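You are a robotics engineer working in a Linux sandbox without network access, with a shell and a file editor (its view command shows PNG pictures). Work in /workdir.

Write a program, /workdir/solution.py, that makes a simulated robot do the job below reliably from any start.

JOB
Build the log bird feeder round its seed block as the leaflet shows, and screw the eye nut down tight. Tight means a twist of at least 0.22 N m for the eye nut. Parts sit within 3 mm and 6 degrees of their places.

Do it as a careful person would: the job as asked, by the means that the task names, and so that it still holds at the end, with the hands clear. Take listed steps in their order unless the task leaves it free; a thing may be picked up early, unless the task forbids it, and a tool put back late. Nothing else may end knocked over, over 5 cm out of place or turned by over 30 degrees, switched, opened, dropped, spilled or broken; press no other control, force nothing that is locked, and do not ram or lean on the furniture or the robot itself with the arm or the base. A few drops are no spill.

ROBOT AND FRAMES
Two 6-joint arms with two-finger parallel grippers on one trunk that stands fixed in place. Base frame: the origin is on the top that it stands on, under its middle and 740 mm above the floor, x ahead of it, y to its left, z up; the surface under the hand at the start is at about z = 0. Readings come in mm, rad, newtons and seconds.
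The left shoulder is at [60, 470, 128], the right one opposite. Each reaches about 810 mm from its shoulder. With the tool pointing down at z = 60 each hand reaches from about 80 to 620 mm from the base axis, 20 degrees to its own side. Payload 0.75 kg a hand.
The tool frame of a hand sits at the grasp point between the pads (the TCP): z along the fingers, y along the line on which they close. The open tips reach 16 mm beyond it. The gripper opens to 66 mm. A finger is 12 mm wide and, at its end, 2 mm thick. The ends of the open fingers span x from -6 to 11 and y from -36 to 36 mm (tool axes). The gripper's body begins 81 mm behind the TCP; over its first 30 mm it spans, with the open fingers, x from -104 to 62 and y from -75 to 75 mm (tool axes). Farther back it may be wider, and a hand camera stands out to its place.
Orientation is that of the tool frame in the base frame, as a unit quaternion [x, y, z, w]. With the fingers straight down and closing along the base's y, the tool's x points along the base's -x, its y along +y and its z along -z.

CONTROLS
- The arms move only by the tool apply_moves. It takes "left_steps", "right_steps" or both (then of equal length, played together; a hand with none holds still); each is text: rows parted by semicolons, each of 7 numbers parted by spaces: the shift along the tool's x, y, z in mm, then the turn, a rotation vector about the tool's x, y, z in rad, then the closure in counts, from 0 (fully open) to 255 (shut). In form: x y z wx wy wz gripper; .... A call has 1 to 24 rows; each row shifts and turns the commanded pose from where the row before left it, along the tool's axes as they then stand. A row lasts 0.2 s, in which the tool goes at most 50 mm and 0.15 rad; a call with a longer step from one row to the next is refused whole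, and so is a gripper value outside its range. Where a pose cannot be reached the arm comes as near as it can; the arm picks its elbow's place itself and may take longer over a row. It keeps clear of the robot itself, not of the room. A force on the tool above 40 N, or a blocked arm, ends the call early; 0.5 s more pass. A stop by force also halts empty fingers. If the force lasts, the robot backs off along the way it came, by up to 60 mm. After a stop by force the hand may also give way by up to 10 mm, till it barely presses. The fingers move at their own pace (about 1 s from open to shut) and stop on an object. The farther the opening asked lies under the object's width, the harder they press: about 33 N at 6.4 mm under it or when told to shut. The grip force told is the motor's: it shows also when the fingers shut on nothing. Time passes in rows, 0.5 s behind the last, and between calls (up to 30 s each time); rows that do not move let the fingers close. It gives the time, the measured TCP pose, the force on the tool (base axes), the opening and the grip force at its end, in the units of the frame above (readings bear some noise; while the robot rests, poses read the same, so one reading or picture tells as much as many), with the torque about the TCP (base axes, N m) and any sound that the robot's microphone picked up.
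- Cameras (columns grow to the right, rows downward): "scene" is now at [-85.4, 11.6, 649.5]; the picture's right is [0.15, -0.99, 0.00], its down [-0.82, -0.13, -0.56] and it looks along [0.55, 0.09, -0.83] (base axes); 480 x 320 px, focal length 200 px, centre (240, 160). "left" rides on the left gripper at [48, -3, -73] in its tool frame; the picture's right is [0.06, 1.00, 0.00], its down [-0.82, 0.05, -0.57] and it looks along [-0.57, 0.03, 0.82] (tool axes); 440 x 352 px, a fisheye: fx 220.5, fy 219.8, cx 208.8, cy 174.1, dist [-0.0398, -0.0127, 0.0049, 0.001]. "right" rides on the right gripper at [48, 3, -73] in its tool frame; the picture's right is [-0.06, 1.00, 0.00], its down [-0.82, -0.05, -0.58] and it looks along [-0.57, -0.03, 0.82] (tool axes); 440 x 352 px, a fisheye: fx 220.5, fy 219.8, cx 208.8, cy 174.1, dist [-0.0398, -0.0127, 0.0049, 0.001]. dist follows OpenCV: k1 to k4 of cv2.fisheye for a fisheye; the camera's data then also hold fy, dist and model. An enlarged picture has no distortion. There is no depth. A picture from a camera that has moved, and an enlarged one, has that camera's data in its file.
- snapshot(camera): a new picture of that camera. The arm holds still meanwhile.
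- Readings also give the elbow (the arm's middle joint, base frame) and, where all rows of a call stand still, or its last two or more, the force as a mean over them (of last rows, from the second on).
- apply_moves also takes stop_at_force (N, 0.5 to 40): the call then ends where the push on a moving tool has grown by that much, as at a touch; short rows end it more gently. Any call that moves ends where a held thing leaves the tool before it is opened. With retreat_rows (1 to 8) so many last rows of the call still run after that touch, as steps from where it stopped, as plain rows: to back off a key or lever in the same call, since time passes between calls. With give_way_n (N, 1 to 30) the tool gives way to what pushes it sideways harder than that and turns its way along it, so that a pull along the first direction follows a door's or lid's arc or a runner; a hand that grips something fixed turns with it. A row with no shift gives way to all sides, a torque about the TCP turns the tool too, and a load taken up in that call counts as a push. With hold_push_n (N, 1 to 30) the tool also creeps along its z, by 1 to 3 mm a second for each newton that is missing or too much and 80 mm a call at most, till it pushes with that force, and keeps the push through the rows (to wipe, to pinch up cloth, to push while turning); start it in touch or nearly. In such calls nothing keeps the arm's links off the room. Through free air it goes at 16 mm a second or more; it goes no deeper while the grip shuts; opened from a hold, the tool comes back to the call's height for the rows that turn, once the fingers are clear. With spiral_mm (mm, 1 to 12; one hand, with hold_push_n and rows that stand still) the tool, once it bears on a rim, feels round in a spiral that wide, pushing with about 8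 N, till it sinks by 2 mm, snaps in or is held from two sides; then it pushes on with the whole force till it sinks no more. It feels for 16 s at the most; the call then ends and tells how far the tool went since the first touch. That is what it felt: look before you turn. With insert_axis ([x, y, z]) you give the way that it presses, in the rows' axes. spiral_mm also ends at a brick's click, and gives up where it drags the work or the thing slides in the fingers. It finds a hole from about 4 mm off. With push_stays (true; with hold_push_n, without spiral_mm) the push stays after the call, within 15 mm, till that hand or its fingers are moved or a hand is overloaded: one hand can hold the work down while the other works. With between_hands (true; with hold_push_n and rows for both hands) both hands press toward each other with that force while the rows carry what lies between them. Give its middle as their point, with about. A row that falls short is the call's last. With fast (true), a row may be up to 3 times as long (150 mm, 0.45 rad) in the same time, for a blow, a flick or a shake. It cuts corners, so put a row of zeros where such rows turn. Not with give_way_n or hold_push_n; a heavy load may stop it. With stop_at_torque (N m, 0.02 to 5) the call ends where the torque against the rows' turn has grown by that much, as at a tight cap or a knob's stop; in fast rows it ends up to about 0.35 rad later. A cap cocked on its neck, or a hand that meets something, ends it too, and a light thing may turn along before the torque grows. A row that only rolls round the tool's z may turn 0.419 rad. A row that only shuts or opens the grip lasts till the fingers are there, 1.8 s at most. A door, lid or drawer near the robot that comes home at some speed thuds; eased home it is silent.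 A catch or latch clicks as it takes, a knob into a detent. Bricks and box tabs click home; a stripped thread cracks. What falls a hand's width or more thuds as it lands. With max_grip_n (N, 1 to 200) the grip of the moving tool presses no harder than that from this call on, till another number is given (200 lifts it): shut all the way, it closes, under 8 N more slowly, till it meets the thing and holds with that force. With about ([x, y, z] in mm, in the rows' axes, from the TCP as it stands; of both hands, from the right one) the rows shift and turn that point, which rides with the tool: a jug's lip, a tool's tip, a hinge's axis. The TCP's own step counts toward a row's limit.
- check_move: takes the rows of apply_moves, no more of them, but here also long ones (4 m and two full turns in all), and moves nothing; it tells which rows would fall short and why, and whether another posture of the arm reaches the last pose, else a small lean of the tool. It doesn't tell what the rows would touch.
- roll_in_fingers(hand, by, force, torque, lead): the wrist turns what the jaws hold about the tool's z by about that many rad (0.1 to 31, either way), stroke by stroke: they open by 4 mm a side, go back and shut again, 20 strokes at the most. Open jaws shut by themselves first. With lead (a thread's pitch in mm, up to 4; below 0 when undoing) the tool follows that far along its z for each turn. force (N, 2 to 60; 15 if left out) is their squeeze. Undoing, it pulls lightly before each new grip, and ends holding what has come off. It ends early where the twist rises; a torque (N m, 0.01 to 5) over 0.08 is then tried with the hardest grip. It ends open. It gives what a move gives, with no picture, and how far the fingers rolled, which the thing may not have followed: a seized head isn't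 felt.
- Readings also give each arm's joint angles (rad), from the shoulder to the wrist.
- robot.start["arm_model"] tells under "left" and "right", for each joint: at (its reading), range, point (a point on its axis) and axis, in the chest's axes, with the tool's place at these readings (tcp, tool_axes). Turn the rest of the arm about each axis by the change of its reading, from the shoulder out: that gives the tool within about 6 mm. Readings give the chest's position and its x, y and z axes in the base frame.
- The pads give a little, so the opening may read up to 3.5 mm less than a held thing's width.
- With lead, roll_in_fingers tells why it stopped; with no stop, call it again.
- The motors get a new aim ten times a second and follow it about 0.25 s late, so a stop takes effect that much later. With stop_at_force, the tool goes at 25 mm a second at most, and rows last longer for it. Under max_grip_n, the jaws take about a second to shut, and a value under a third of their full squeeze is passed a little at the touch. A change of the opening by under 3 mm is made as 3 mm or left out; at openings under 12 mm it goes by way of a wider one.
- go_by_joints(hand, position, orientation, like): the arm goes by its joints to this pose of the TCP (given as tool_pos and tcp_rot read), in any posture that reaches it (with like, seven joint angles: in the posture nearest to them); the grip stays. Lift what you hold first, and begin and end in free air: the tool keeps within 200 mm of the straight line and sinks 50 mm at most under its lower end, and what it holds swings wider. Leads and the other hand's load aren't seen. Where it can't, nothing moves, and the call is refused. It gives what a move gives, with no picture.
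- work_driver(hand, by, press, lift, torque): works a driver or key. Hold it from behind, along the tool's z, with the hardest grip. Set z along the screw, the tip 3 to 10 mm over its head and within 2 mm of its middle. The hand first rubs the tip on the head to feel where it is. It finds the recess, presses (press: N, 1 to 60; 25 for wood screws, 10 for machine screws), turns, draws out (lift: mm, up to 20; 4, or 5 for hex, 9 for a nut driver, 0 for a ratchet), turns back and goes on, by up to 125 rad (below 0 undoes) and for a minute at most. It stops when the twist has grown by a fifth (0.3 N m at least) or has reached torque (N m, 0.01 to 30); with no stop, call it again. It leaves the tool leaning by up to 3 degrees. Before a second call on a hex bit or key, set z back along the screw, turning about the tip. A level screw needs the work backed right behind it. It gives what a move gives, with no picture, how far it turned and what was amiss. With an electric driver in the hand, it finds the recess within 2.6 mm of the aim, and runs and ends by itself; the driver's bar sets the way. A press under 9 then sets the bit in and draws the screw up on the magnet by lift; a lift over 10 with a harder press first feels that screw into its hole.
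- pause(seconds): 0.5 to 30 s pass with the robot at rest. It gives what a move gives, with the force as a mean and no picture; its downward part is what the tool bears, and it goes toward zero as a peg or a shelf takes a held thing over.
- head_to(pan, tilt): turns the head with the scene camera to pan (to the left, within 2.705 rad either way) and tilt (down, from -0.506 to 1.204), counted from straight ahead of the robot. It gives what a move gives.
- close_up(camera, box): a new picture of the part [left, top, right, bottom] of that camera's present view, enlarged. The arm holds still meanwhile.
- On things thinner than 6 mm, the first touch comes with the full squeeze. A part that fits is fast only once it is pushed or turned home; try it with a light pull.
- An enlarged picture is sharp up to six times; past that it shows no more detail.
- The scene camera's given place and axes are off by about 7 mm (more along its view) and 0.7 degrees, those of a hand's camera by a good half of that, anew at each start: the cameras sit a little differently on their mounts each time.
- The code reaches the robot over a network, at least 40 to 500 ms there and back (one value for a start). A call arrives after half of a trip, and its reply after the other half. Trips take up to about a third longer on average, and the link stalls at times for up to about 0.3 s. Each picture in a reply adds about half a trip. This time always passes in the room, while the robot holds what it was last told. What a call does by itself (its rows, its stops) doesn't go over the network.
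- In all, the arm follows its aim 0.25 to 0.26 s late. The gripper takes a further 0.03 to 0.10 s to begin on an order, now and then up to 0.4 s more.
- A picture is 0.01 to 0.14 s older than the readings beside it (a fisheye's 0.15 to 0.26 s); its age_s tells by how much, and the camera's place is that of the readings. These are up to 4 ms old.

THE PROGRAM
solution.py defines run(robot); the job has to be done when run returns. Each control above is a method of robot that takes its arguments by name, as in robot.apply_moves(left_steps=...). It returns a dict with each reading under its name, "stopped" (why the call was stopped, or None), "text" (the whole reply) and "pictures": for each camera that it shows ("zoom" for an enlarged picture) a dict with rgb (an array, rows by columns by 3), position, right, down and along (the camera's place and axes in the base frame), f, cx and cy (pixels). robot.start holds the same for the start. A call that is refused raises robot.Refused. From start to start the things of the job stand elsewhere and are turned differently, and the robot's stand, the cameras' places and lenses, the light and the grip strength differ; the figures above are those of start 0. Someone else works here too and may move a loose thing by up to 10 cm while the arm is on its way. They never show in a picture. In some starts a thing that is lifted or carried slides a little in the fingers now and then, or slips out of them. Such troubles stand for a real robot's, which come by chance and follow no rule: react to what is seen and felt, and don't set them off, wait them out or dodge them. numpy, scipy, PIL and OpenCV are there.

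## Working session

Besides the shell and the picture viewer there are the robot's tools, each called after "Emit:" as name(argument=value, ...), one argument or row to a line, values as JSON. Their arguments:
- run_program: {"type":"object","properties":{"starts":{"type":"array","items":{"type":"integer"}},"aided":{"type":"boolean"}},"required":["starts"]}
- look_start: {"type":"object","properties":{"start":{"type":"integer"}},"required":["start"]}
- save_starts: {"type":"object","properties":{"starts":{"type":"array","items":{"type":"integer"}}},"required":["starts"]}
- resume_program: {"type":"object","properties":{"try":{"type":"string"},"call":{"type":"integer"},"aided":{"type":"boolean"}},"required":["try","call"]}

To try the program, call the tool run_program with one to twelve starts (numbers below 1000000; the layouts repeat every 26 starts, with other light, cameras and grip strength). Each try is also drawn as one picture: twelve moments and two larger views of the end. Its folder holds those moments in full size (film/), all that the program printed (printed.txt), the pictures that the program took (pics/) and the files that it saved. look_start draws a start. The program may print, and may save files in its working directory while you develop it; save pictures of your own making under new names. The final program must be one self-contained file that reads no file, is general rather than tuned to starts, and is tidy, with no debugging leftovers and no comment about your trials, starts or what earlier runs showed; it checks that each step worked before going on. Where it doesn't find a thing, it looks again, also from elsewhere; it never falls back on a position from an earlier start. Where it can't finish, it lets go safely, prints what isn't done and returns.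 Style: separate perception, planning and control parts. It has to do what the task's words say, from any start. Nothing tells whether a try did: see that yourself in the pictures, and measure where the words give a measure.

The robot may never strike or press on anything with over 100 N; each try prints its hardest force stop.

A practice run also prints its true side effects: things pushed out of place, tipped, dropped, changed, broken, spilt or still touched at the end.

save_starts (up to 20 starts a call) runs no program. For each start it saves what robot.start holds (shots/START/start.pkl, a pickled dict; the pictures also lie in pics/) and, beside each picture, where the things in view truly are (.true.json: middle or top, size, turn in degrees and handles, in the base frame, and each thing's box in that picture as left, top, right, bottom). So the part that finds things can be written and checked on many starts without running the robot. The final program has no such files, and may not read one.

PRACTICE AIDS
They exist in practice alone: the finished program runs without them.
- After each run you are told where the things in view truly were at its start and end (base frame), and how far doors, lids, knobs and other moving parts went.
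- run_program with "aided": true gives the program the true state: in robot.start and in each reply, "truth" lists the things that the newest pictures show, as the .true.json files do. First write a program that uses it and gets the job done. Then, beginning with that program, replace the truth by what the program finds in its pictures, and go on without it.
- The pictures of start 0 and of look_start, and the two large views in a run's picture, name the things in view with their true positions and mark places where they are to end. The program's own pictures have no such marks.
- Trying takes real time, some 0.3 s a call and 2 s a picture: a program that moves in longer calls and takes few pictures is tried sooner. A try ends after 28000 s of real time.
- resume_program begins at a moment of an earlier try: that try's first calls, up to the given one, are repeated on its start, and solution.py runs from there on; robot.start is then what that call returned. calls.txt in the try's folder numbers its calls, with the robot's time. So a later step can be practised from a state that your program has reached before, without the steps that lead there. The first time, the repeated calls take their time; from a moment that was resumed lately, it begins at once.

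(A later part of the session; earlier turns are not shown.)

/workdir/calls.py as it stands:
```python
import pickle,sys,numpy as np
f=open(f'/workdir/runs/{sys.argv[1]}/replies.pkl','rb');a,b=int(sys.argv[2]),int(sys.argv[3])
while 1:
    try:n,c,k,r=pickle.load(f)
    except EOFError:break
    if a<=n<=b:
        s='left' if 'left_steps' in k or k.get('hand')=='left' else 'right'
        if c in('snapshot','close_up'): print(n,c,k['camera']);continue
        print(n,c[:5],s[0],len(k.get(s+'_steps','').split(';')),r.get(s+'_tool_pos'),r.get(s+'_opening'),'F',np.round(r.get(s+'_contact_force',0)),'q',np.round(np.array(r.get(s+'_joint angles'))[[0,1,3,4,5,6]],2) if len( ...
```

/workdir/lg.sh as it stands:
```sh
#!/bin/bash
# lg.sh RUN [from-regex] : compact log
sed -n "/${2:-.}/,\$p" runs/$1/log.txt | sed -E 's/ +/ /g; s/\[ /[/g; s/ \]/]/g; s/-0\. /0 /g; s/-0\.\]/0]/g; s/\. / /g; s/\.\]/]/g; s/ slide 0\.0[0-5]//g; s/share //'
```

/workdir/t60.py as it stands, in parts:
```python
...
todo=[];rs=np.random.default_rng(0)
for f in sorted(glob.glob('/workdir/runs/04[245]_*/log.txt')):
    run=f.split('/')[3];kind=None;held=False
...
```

```bash
cd /workdir && ./lg.sh 046_start150 '.' | cut -c1-170 | sed -n 1,110p
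```

```text
CP 0 stage 16 try 1 t 0 real 0
rack[507,-262,0,0,0,0] | loor[476,-4,0,89,0,0] | flet[278,-12,0,3,0,0] | able[461,203,26,0,0,0] | able[461,159,26,0,0,0] | roof[466,342,84,-180,0,0] | tray[506,289,0,0,0,
 L1 c28 l 0.87/1841 hand [-3.4 0.3 1 -0.2 0.9 -3.7] fl [-0.4 -0.9 0] 
 L2 c30 r 0.90/2448 hand [-0.7 -1.8 2.3 -2.7 -0.9 -0.4] fl [-0.3 0.7 0] 
explore seed block [607 182.5 38] left [569.3 193.9 124.7 160.2 14.5 -179.9]
 L3 c35 l 0.54/2283 0.17/954 hand [1.9 3.3 1 0.3 -0.1 -0.2] tgt [2.4 -5.1 -3.7 0.5 1.7 -22.6] fl [0 -0.9 0] Terr [16.2 -0.7 -14.6] yaw -7 tilt 88/0 slide 0.18[0 -9 0 0 0 
 L4 c36 l 0.79/1150 hand [0.3 0 0 0 0 0] fl [0.1 0 0] 
 L5 c39 l 0.91/2385 0.97/962 hand [0.3 -0.3 0.1 0 0 0] tgt [-0.1 0.1 0.3 0.1 0.2 0.7] fl [0 -0.1 0.1] Terr [1.1 1.4 0.8] yaw 66 tilt 0/0
 -> [(array([594 , 179.6, 49.7, 156.7, -0.3, 0.2]), np.True_)]
take seed block cost 0.3 left [594 179.6 49.7 156.7 -0.3 0.2] [588.1 175.2 51.9 36.5 -47.7 -179.8] w 54.0
 L6 c43 l 0.83/1909 0.97/400 hand [-1.2 -1.3 -0.6 0.4 0 0.1] tgt [0.3 -0.5 -0.5 0.1 -0.4 0.2] fl [-0.2 0.5 0] Terr [1.5 0.5 0.3] yaw 66 tilt 0/0
 grip left 52.1 10.4
 L7 c50 l 0.82/6031 0.85/531 hand [1 -0.6 0.7 0 -0.1 0.1] held [-0.8 0.7 0.7 0.2 0.1 0.3] fl [0.7 0.6 -0.1] Terr [0.5 0 -0.2] yaw 66 tilt 1/0
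 L8 c53 l 0.80/3992 0.74/606 hand [0.1 0.3 0.1 0 0 0.1] held [0 0.1 0 -0.3 -0.1 -0.2] fl [-0.2 -0.3 0] Terr [0 -0.5 0.3] yaw 67 tilt 1/0
 misfit align [[-0.6, -0.9, 197.8]]
 L9 c65 l 0.81/4003 0.80/606 hand [0.2 0.2 -0.2 0 0 0] held [0 0 0 -0.1 0 0.1] fl [-0.1 0.1 0] Terr [0.9 -0.2 -0.2] yaw 67 tilt 0/0
 misfit align [[0.0, -0.2, 192.3]]
 misfit entries [[-0.2, 0.0, 192.3]]
 dip 10.6 moved [3.2 -1.1 -12.5]
 L10 c68 l 0.81/4029 0.85/598 hand [-0.4 -0.4 0 0 0 -0.1] held [0 0.1 0 0 0 0] fl [0.4 0.3 -0.1] Terr [0.2 0 0.1] yaw 67 tilt 1/1
 misfit thread [[2.0, -1.2, 179.6]]
 L11 c70 l 0.79/2203 0.83/473 hand [0.1 -0.3 0.1 0 0 0] held [0 0 0.1 0 -0.1 0.1] fl [-0.1 -0.1 0] Terr [1.1 -0.1 0] yaw 66 tilt 0/0
 L12 c72 l 0.81/2567 0.91/448 hand [-0.2 -0.7 0.4 0.1 -0.1 -0.1] held [0 0 0.1 0 0.1 0.1] fl [-0.1 0.2 0] Terr [0.9 -0.6 0.3] yaw 67 tilt 0/0
 L13 c74 l 0.77/2614 0.80/434 hand [0 -0.5 0.2 -0.1 -0.2 0] held [0.6 0.1 1.2 -0.1 1.9 -0.1] fl [0.1 -0.4 0] Terr [2 -0.2 -0.9] yaw 66 tilt 2/0
 L14 c78 l 0.77/3066 0.72/379 hand [-0.1 0.5 -1.1 0.1 0.1 0] tgt [-0.5 1 0.9 0 0 0] fl [0 0.3 0] Terr [-0.5 -0.3 0.4] yaw 66 tilt 0/0 
 judged seed block True 0.72 0.34 [0.7 0.5 0.9 0 0 0] SEAT Terr [0 -1 -0.5] yaw 66 tilt 0/0
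CP 78 stage 15 try 1 t 109 real 183
take log cost 7.7 right [593.1 -337.4 28.2 -89.7 0.2 1.3] [593 -352.7 36.2 90.3 -0.2 178.7] w 22.0
 L15 c83 r 0.89/2084 hand [-2.4 -0.9 -2.8 -0.3 -0.7 -0.1] fl [0 0 0] 
 L16 c85 r 0.87/1915 0.96/487 hand [-0.2 0.2 -0.4 0 -0.1 0.1] tgt [1.5 -0.6 -1.4 0.2 1.3 -0.5] fl [0 0 0] Terr [-1.9 -0.8 0.5] yaw -0 tilt 0/0
 grip right 20.8 18.4
hand-over [360.2 -108.6 165.8 -166.2 58.7 -73.4] cost 7.0 w 22.0
 L17 c94 r 0.83/2262 0.65/616 hand [-1.7 0.9 -0.2 0 0 0.4] held [-1.2 -0.1 0.4 0 0 0] fl [-0.1 0.1 0] Terr [-0.8 -0.5 -0.2] yaw -1 tilt 82/77 BEST [0 0 0 0.2 0 0.1] 0.62
 L18 c98 l 0.75/4626 0.65/1079 hand [-0.9 -0.7 -0.7 0 -0.2 -0.1] tgt [-0.3 -0.1 0.1 -0.2 0 0.2] fl [-0.2 -0.1 0] Terr [-0.8 0.4 0.6] yaw -0 tilt 81/77 BEST [0.4 -1.4 0.2 
 L19 c101 l 0.75/4602 0.65/1057 hand [0.6 -0.1 0.1 -0.1 -0.1 0.1] tgt [-0.6 0.3 -0.4 -0.2 0 0.2] fl [0 0 0] Terr [-1.1 0.6 0.9] yaw 0 tilt 81/77 BEST [0.4 -1.6 0.3 2.6 0.
 grip left 20.8 18.7
 L20 c112 l 0.78/2244 0.80/578 hand [0.4 0 -0.6 0.3 0.1 0.1] held [0.1 0.4 -1.2 2 0.3 1.7] fl [0.1 0.5 0] Terr [-0.4 0.1 0.5] yaw 0 tilt 177/170 BEST [0 0 0 1.6 -0.2 0] 0
 L21 c114 l 0.78/2119 0.75/576 hand [0 0 0.5 0 0 0] held [-0.2 0 0.1 3.4 0.1 2.8] fl [0 0.1 0] Terr [0.5 -0.2 0.2] yaw 0 tilt 176/173 BEST [0 0 -0.1 1.7 -0.1 0] 0.74 slid
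 misfit align [[0.7, -0.2, 7.1], [0.7, -0.2, 7.2]]
 misfit lay [[-0.2, 1.2, 0.9], [-0.2, 0.5, 0.9]]
 L22 c120 l 0.80/2582 0.88/472 hand [-0.1 0.1 -0.3 -0.1 0.1 0] tgt [-0.9 0.7 1 0.4 0.9 -0.3] fl [0.1 -0.2 -0.1] Terr [-0.3 -0.1 1] yaw -0 tilt 179/180 BEST [-0.1 0.1 0.3 
 judged log True 0.88 0.53 [0.9 1.1 1 0.9 -0.3 -0.3] SEAT Terr [0.8 -1 0] yaw 0 tilt 180/180
CP 120 stage 14 try 1 t 190 real 276
take log cost 2.8 right [551.4 -338.5 26.1 89.7 0.3 -1.2] [552.5 -369.1 33.8 84.3 -31.3 -169.7] w 22.0
 L23 c125 r 0.87/2263 0.97/479 hand [0.2 -0.2 -0.8 0 0 0.1] tgt [-1 0.2 0 0.4 1.5 0.1] fl [0 0 0] Terr [-1.7 -1.2 -0.7] yaw -0 tilt 0/0
 L24 c127 r 0.89/2264 0.97/458 hand [0.1 -0.2 0.1 0 0 0] tgt [0 0 -0.1 0.2 1.1 0] fl [0 0 0] Terr [-1.7 -1.2 -0.8] yaw -0 tilt 1/0
 grip right 20.8 17.5
 !! 134 apply_moves stopped in row 18 (right hand): the held thing left the tool; the commanded pose is now the measured one | heard: thud
PRINT c134 Trouble: a part has slipped from the right hand
CP 134 stage 14 try 2 t 221 real 307
 !! 135 apply_moves None | heard: thud
survey c 137
rack[507,-262,0,0,0,0] | loor[476,-3,0,89,0,0] | flet[278,-12,0,3,0,0] | able[461,203,26,0,0,0] | able[461,159,26,0,0,0] | roof[466,342,84,-180,0,0] | tray[506,289,0,0,0,
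take log cost 3.2 right [507.3 -338.5 26.2 89.7 0.2 -1.3] [508.3 -369.2 33.7 84.3 -31.4 -169.8] w 22.0
 L25 c146 r 0.87/1986 0.96/467 hand [-0.8 0.3 -0.5 0.1 0.1 0.1] tgt [-1.1 0.2 0 0.3 1.8 0.2] fl [0 0 0] Terr [-2.6 -1.1 -0.6] yaw -0 tilt 1/0
 L26 c148 r 0.88/1987 0.96/459 hand [0.5 0.1 0 0 0 0] tgt [-0.1 0 -0.1 0.2 0.9 0] fl [0 0 0] Terr [-2.7 -1.1 -0.6] yaw -0 tilt 1/0
 grip right 20.8 17.5
 L27 c156 r 0.81/2503 0.79/646 hand [0 -0.2 -0.5 0.1 0 -0.1] held [0.3 -0.3 0.5 -0.5 0.4 0.1] fl [-0.3 -0.7 0] Terr [-0.2 0 -0.7] yaw -1 tilt 1/2 BEST [0 0 0 0 0 0] 0.79
 L28 c158 r 0.78/2287 0.71/645 hand [0 0.2 -0.2 0 0 0] held [0 0 0 0 0 0] fl [0.1 0 0] Terr [-0.5 0.2 -0.5] yaw -0 tilt 0/1 BEST [0 0 0 0 0 0] 0.71
 misfit align [[1.2, 1.3, 10.4], [1.2, 1.2, 10.5]]
 L29 c160 r 0.77/2248 0.70/645 hand [0.1 0.5 0.3 0.1 0 0] held [0 0 0 0 0 0] fl [-0.1 0 0] Terr [0.2 0.2 -0.4] yaw -0 tilt 0/1 BEST [0 0 0 0 0 0] 0.70
 misfit align [[0.9, 0.3, 8.6], [0.9, 0.0, 8.6]]
 misfit lay [[1.3, -0.1, -0.9], [1.3, 0.2, -0.1]]
 L30 c166 r 0.81/2772 0.82/463 hand [-0.5 0.2 0.6 0 -0.1 0.1] tgt [0.8 0.2 -0.5 -0.1 -0.2 0.4] fl [0.3 0.1 0] Terr [-0.4 0.1 -0.5] yaw -1 tilt 0/0 BEST [0 0 0 0 0 0] 0.82
 judged log True 0.82 0.21 [0.1 -0.4 -0.5 -0.2 0.1 0.3] SEAT Terr [-0.8 0 0] yaw -1 tilt 0/0
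CP 166 stage 13 try 1 t 275 real 381
take log cost 3.6 right [419 -338.7 26.1 90.1 0.1 -0.8] [419 -370.2 32.6 90.8 -38.9 179] w 22.0
 L31 c170 r 0.88/1676 0.94/488 hand [0.2 0 -0.4 0 0 0.1] tgt [-0.6 0.3 0.2 -0.2 0.6 -0.2] fl [0 0 0] Terr [-2.7 -0.1 -0.5] yaw -0 tilt 0/0
 grip right 20.8 18.4
 L32 c176 r 0.82/2130 0.82/600 hand [0 0.5 -0.3 0.2 0.2 0] held [0.8 0.1 0.6 0.3 0.6 0.5] fl [-0.3 0.1 0.2] Terr [0.6 -1 0] yaw -0 tilt 1/1 BEST [0 0.1 0 -0.1 0 0] 0.84
 L33 c178 r 0.77/2008 0.80/600 hand [-0.2 -0.3 0.1 0 0 0] held [0 0 -0.1 0.1 0.1 0.1] fl [0.4 -0.1 -0.2] Terr [-0.3 -0.9 -0.1] yaw -1 tilt 0/0 BEST [0 0 0 0 0 0] 0.80
 misfit align [[1.6, -0.1, 7.6], [1.7, -0.1, 8.2]]
 L34 c184 r 0.80/1963 0.82/600 hand [0 0.1 0.2 0 0 0] held [0 0 0 0 0 0] fl [-0.3 -0.1 0] Terr [0.1 -0.4 -0.4] yaw -1 tilt 0/1 BEST [0 0 0 0 0 0] 0.82
 misfit align [[0.1, 0.4, 8.6], [0.1, 0.4, 8.6]]
 misfit lay [[-0.4, 0.5, -0.7], [-0.0, 0.5, -0.0]]
 L35 c190 r 0.83/2420 0.88/497 hand [0 0.2 -0.7 0 0 0] tgt [0.3 -0.1 0 0.1 -0.1 -0.2] fl [0 0.1 0.2] Terr [0.3 -1.1 0] yaw -0 tilt 0/0 BEST [0 0 0 0 0.1 0] 0.89
 judged log True 0.89 0.16 [-0.3 -0.3 0 -0.1 -0.1 -0.4] SEAT Terr [0 -0.8 0] yaw 0 tilt 0/0
CP 190 stage 12 try 1 t 315 real 433
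take log cost 2.7 right [418.6 -185.9 26.2 89.7 0.5 -0.7] [417 -216.4 34 96.2 -30.9 167.6] w 22.0
 L36 c193 r 0.88/2810 0.97/460 hand [0.6 0.1 0.3 0.1 -0.1 0] tgt [-0.1 -0.1 -0.3 0.6 0.1 0.3] fl [-0.2 0.1 -0.2] Terr [-1.1 0.1 -0.5] yaw -0 tilt 1/0
 L37 c195 r 0.87/2556 0.97/463 hand [-0.5 -0.4 -0.4 0 0 0] tgt [0.1 -0.2 0.1 0.2 -0.1 0] fl [0.2 0 0] Terr [-1.3 -0.1 -0.4] yaw -0 tilt 1/0
 grip right 20.8 17.6
 L38 c201 r 0.73/2057 0.71/649 hand [0 -0.3 0.1 0.3 0.1 0.1] held [0.2 0.5 -0.4 0 0.4 0.4] fl [-0.6 -0.1 0] Terr [-0.1 -0.9 0.4] yaw -0 tilt 1/2 BEST [0 0 0 0 0 0] 0.72
 L39 c203 r 0.72/2186 0.66/647 hand [-0.4 0.1 -0.5 0 0 0] held [0 0 0.1 -0.1 -0.1 0] fl [0.2 -0.1 0.1] Terr [-0.1 -0.6 -0.4] yaw -0 tilt 1/1 BEST [0 0 0 0 0 0] 0.67
 misfit align [[0.8, 1.7, 10.4], [0.9, 1.7, 10.9]]
 L40 c206 r 0.72/2064 0.70/649 hand [-0.1 -0.2 0.5 0 0 0] held [0 0 0 0.1 0.1 0] fl [-0.1 0 -0.1] Terr [0.4 -0.1 0.3] yaw 0 tilt 0/1 BEST [0 0 0 0 0 0] 0.70
 misfit align [[-0.6, 0.1, 7.3], [-0.6, 0.1, 7.3]]
 misfit lay [[-0.6, 0.6, -0.6], [-0.3, 0.6, 0.0]]
 L41 c212 r 0.77/2430 0.82/463 hand [0.1 0 -0.3 0 0 0] tgt [0.4 1.1 -0.9 1.3 -0.7 0] fl [0.2 0.5 0] Terr [0.3 -0.6 -0.9] yaw -0 tilt 1/0 BEST [0 0 0 0 -0.1 0] 0.81
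 judged log True 0.81 0.36 [0.6 -0.3 -0.9 -0.6 -1.3 0] SEAT Terr [0 -1.2 0] yaw 0 tilt 0/0
CP 212 stage 11 try 1 t 346 real 476
take log cost 7.4 right [462.8 -185.9 26.2 89.9 0.3 -0.9] [462.6 -182.5 34.2 -90.1 -0.3 -179.1] w 22.0
 L42 c216 r 0.83/3310 0.96/475 hand [0.2 -0.2 0.5 -0.3 -0.1 0] tgt [-0.2 -0.4 -0.2 0 0.5 0.1] fl [0.3 -0.2 -0.1] Terr [-1.4 -0.4 -0.6] yaw -0 tilt 1/0
 grip right 20.5 18.6
hand-over [337 -120.4 133.6 -33.9 52 59.2] cost 7.1 w 22.0
 L43 c223 r 0.81/1731 0.79/584 hand [-0.5 0 -0.2 0 -0.2 0] held [-0.1 0 -0.6 -0.9 -0.2 0] fl [0 0.2 0] Terr [-1.1 0.3 -0.2] yaw -0 tilt 72/72 BEST [0 0 0 0 0 0] 0.79[-0.1
 L44 c228 l 0.76/2718 0.80/969 hand [-1.4 -0.6 -0.6 0 -0.1 0.1] tgt [0.2 0.2 0 0 0 -0.2] fl [0.4 0.3 0.2] Terr [-1.5 -0.1 -0.2] yaw -1 tilt 72/72 BEST [0 0 0 0 0 0] 0.80
 L45 c231 l 0.75/3012 0.79/941 hand [0.4 0.3 -0.8 0.2 0 0.1] tgt [-0.2 -0.2 0.7 0 0 0.1] fl [-0.2 -0.1 0] Terr [-1.6 -0.1 0.6] yaw -1 tilt 72/72 BEST [0 0 0 0 0 0] 0.79
 grip left 20.8 17.2
 L46 c242 l 0.67/2435 0.69/464 hand [-0.3 -0.5 0.1 -0.2 0 -0.1] held [-1.1 -0.1 0.4 0.2 0.3 -0.3] fl [0.2 -0.1 -0.4] Terr [0.2 -0.1 0.9] yaw 0 tilt 179/178 BEST [0 0 0 0 
 L47 c244 l 0.61/2069 0.59/465 hand [0.1 -0.3 -0.1 0 0 0] held [0.1 0 0 0 0 -0.1] fl [-0.1 -0.1 0] Terr [-0.3 -1.1 0] yaw -0 tilt 180/179 BEST [0 0 0 0 0 0] 0.59 slide 0.
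 misfit align [[0.9, -0.1, 8.0], [0.9, -0.1, 7.9]]
 misfit lay [[0.1, 0.0, -0.2], [0.1, -0.7, 0.3]]
 L48 c250 l 0.70/2373 0.71/370 hand [-0.2 0.2 0.7 -0.1 0 0] tgt [0.7 0.3 -0.3 -0.4 0.1 -0.4] fl [0.6 0.1 -0.1] Terr [0.8 0.2 -0.3] yaw -0 tilt 179/180 BEST [0 0 0.1 -0.1 
 judged log True 0.71 0.12 [0.2 0 -0.3 0.1 0.4 -0.3] SEAT Terr [0.8 0 0] yaw 0 tilt 180/180
CP 250 stage 10 try 1 t 421 real 584
take log cost 2.6 right [463 -338.5 26.1 -90 -0.1 0.8] [462.9 -370.7 31.5 90.8 -45.9 178.9] w 22.0
 L49 c254 r 0.84/1637 0.91/503 hand [-0.3 0.1 -0.5 0 0.1 0.3] tgt [-0.4 0.2 -0.1 0 0.6 0.1] fl [0 0 0] Terr [0.1 -0.9 -1.1] yaw 0 tilt 0/0
 grip right 20.8 18.1
 L50 c263 r 0.79/3086 0.82/619 hand [-0.6 -0.2 -0.1 0 -0.2 -0.1] held [-0.1 -1 0.2 0.1 0.1 0.4] fl [-0.4 -0.2 0.2] Terr [-0.1 -0.3 0] yaw -1 tilt 0/0 BEST [0 0 0 0 0 0] 0
```

```bash
cd /workdir && ./lg.sh 046_start150 '^CP 2[6-9]' | grep -v '^ L[0-9]' | cut -c1-260 | sed -n 1,50p; python3 calls.py 046_start150 128 137 | cut -c1-250; python3 calls.py 046_start150 316 326 | cut -c1-250
```

```text
CP 274 stage 9 try 1 t 467 real 641
take log cost 3.2 right [507 -185.9 26.2 89.6 0.4 -1.1] [506.7 -217.4 32.8 90.4 -38.6 178.6] w 22.0
 grip right 20.8 17.9
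 misfit align [[-0.1, -0.3, 4.1], [-0.2, -0.3, 3.4]]
 misfit align [[-0.4, -0.1, 6.7], [-0.6, -0.1, 6.6]]
 misfit lay [[-2.2, -0.6, -1.0], [-1.1, -0.7, -0.4]]
 judged log True 0.87 0.38 [-0.8 0.7 -0.2 0 0.1 -0.5] SEAT Terr [2 0.2 0] yaw 1 tilt 0/0
CP 296 stage 8 try 1 t 505 real 688
take log cost 2.2 right [551 -185.8 26.3 -90.7 -0.5 1.8] [548.7 -213.7 36.1 92.5 -14.2 167.9] w 22.0
 grip right 20.8 17.8
 misfit align [[-0.1, -0.8, 8.2], [-0.5, -0.8, 8.4]]
 misfit lay [[0.5, -0.4, -0.0], [0.3, -0.4, -0.4]]
 judged log True 0.70 0.29 [-0.4 -0.7 -0.2 1.2 0 -0.2] SEAT Terr [0 -0.2 0] yaw 0 tilt 0/0
CP 313 stage 7 try 1 t 534 real 728
take log cost 1.4 right [595.2 -185.8 26.2 89.1 0.7 -0.6] [594.7 -214.8 31.6 89.5 -31.3 179.3] w 22.0
 grip right 20.8 18.1
 !! 323 apply_moves stopped in row 6 (right hand): the held thing left the tool; the commanded pose is now the measured one | 
PRINT c323 Trouble: a part has slipped from the right hand
CP 323 stage 7 try 2 t 550 real 745
survey c 326
rack[507,-262,0,0,0,0] | loor[476,-3,1,89,0,0] | flet[278,-12,0,3,0,0] | able[461,203,26,0,0,0] | able[461,159,26,0,0,0] | roof[466,342,84,-180,0,0] | tray[506,289,0,0,0,0] | llar?[595,269,11,109,0,0] | log?[596,-186,26,86,1,0]
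explore log [595.5 -186 26.2] right [562.7 -239.4 81.6 59.1 -43.9 -179.1]
 -> [(array([595.3, -186.5, 26.4, 86.8, 0.4, 16.4]), np.True_)]
take log cost 7.9 right [595.3 -186.5 26.4 86.8 0.4 16.4] [593.4 -214.8 32.5 88.5 -24.5 176.1] w 22.0
 grip right 20.5 18.9
hand-over [394.8 33.5 150 104.4 7.9 12.4] cost 6.1 w 22.0
 grip left 20.8 18.2
 misfit align [[-0.4, -0.1, 6.5], [-0.4, -0.8, 6.4]]
 misfit lay [[2.3, 1.4, 1.5], [2.4, 1.6, 0.7]]
 judged log True 0.84 0.41 [0.9 -0.7 0.2 0 0.7 0.2] SEAT Terr [-0.2 -1 0] yaw 0 tilt 0/0
CP 372 stage 6 try 1 t 644 real 873
survey c 374
rack[507,-262,0,0,0,0] | loor[477,-4,1,89,0,0] | flet[278,-12,0,3,0,0] | able[461,203,26,0,0,0] | able[461,159,26,0,0,0] | roof[466,342,84,-180,0,0] | tray[506,289,0,0,0,0] | llar?[595,269,11,109,0,0]
explore log [596.2 -186.2 20] right [572.2 -231.2 131.6 -120.2 13.8 179.2]
 -> []
explore log [600 -100 20] right [558.1 -172.1 129.2 60.2 -45.1 179.7]
 -> []
explore log [600 -300 20] right [523.7 -270.6 129 -20.4 -44.7 -179.6]
 -> []
explore log [400 -100 20] right [391.5 -153.1 142.7 -99.8 14.9 -179.8]
 -> []
explore log [400 -300 20] right [392.3 -351.7 150.3 -99.9 14.9 -179.6]
 -> []
explore log [600 100 20] left [581.1 135.1 127.5 -59.6 -29.4 179.3]
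 -> []
explore log [600 -500 20] right [561.1 -424.1 118 -59.3 -44.7 179.2]
 -> []
explore log [400 100 20] left [347.4 98.8 126.5 -179.9 14.3 178.8]
 -> []
explore log [400 -500 20] right [337.6 -446.3 123.1 -39.3 -44.5 178.9]
128 apply r 6 [562.5, -376.3, 52.0] 34.8 F [ 1. -0.  4.] q   
129 apply r 2 [561.5, -375.9, 50.1] 34.8 F [-8. -0.  1.] q   
130 apply r 4 [559.4, -365.2, 38.0] 34.8 F [3. 0. 3.] q   
131 apply r 2 [559.5, -368.8, 39.8] 34.8 F [20.  0. -4.] q   
132 apply r 3 [558.7, -369.2, 40.5] 20.8 F [ 4.  0. -0.] q   
133 apply r 6 [557.0, -369.5, 64.3] 20.8 F [ 1.  2. -7.] q   
134 apply r 24 [596.9, -360.4, 130.9] 0.0 F [ 3. -0.  0.] q  stopped in row 18 (right hand): the held thing left the tool; the comm ['heard: thud']
135 apply r 2 [596.9, -359.9, 131.0] 11.9 F [5. 0. 2.] q   ['heard: thud']
136 go_by r 1 [596.0, -359.9, 131.1] 11.9 F [-6. -1. -5.] q   
137 apply r 15 [301.4, -473.9, 295.8] 11.9 F [ 9. -0.  5.] q   
316 snapshot right
317 apply r 6 [598.9, -222.5, 47.0] 33.8 F [-16.  -6.   2.] q   
318 apply r 2 [600.9, -221.8, 48.6] 33.8 F [-11.  -2.   0.] q   
319 apply r 4 [598.4, -215.9, 33.2] 33.8 F [-18.  -4.   1.] q   
320 apply r 2 [602.0, -214.5, 35.6] 33.8 F [-8. -2.  2.] q   
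321 apply r 2 [602.2, -215.0, 35.7] 33.8 F [12.  3. -4.] q   
322 apply r 3 [602.3, -215.5, 35.7] 20.8 F [17.  4.  0.] q   
323 apply r 6 [603.5, -215.5, 64.0] 0.0 F [2. 1. 0.] q  stopped in row 6 (right hand): the held thing left the tool; the comma 
324 apply r 2 [603.5, -215.6, 64.0] 11.9 F [4. 1. 1.] q   
325 go_by r 1 [603.2, -215.8, 63.8] 11.9 F [16.  4. -0.] q   
326 apply r 22 [299.7, -474.5, 295.4] 11.9 F [ 9. -0.  4.] q   
```

```bash
cd /workdir && grep -c "left the tool" runs/04[1-6]_start*/log.txt | tr '\n' ' ' | sed 's/runs\///g; s/\/log.txt//g'; echo; grep -h -B1 -A0 "left the tool" runs/04[1-6]_start*/log.txt | cut -c1-150 | head -70
```

```text
041_start54:1 041_start57:0 041_start61:1 041_start63:0 042_start101:5 042_start80:0 042_start85:0 042_start86:0 042_start87:1 042_start89:1 042_start91:3 042_start95:0 043_start101:0 043_start104:0 043_start107:0 043_start108:0 043_start110:0 043_start114:0 043_start116:0 043_start86:0 043_start87:0 043_start91:0 044_start101:1 044_start104:1 044_start107:0 044_start108:0 044_start110:0 044_start86:1 044_start87:0 044_start91:0 045_start114:0 045_start116:2 045_start118:1 045_start119:0 045_start120:0 045_start122:1 045_start123:2 045_start124:0 046_start125:1 046_start126:0 046_start128:0 046_start129:1 046_start140:0 046_start143:0 046_start149:0 046_start150:2 
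    misfit align [[0.4, 0.4, 19.9]]
  !! 717 apply_moves stopped in row 11 (left hand): the held thing left the tool; the commanded pose is now the measured one | 
--
    misfit align [[0.4, 0.0, 20.0]]
  !! 609 apply_moves stopped in row 9 (left hand): the held thing left the tool; the commanded pose is now the measured one | 
--
  grip left 50.6 11.8
  !! 47 apply_moves stopped in row 6 (left hand): the held thing left the tool; the commanded pose is now the measured one | 
--
  grip right 20.6 17.6
  !! 424 apply_moves stopped in row 5 (right hand): the held thing left the tool; the commanded pose is now the measured one | 
--
  grip left 27.2 2.9
  !! 653 apply_moves stopped in row 6 (left hand): the held thing left the tool; the commanded pose is now the measured one | 
--
  grip left 26.4 5.5
  !! 664 apply_moves stopped in row 7 (left hand): the held thing left the tool; the commanded pose is now the measured one | 
--
  grip left 27.2 4.2
  !! 678 apply_moves stopped in row 23 (left hand): the held thing left the tool; the commanded pose is now the measured one | 
--
  grip right 20.6 19.3
  !! 283 apply_moves stopped in row 5 (right hand): the held thing left the tool; the commanded pose is now the measured one | 
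--
  grip left 26.3 4.9
  !! 642 apply_moves stopped in row 7 (left hand): the held thing left the tool; the commanded pose is now the measured one | 
--
  grip left 26.9 3.6
  !! 572 apply_moves stopped in row 5 (left hand): the held thing left the tool; the commanded pose is now the measured one | 
--
  grip left 27.2 3.9
  !! 584 apply_moves stopped in row 6 (left hand): the held thing left the tool; the commanded pose is now the measured one | 
--
  grip left 26.3 6.1
  !! 594 apply_moves stopped in row 4 (left hand): the held thing left the tool; the commanded pose is now the measured one | 
--
  L122 c710 l share 0.85/1170 0.88/997 0.71/161 hand [-0.   0.1 -0.7 -0.2  0.   0. ] held [-0.  -0.8  0.7 -0.8  0.2 -0.2] tgt [-0.  -0.8  0.   0.   0.
  !! 713 apply_moves stopped in row 4 (left hand): the held thing left the tool; the commanded pose is now the measured one | 
--
  grip right 20.8 16.5
  !! 218 apply_moves stopped in row 6 (right hand): the held thing left the tool; the commanded pose is now the measured one | 
--
  grip right 5.8 33.2
  !! 738 apply_moves stopped in row 6 (right hand): the held thing left the tool; the commanded pose is now the measured one | 
--
  grip left 26.5 3.2
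  !! 476 apply_moves stopped in row 24 (left hand): the held thing left the tool; the commanded pose is now the measured one | 
--
  grip left 16.8 28.0
  !! 538 apply_moves stopped in row 6 (left hand): the held thing left the tool; the commanded pose is now the measured one | 
--
  grip left 52.1 9.7
  !! 63 apply_moves stopped in row 11 (left hand): the held thing left the tool; the commanded pose is now the measured one | heard: thud
--
hand-over [ 415.1 -132.1  179.5   91.3   13.4  -45.3] cost 7.0 w 22.0
  !! 174 apply_moves stopped in row 12 (right hand): the held thing left the tool; the commanded pose is now the measured one | 
--
  grip right 20.7 19.1
  !! 222 apply_moves stopped in row 6 (right hand): the held thing left the tool; the commanded pose is now the measured one | 
--
  grip left 11.2 17.6
  !! 550 apply_moves stopped in row 6 (left hand): the held thing left the tool; the commanded pose is now the measured one | 
--
  grip right 20.8 18.2
  !! 238 apply_moves stopped in row 6 (right hand): the held thing left the tool; the commanded pose is now the measured one | 
--
  grip left 26.3 5.0
  !! 502 apply_moves stopped in row 15 (left hand): the held thing left the tool; the commanded pose is now the measured one | 
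--
  grip right 20.8 17.5
```

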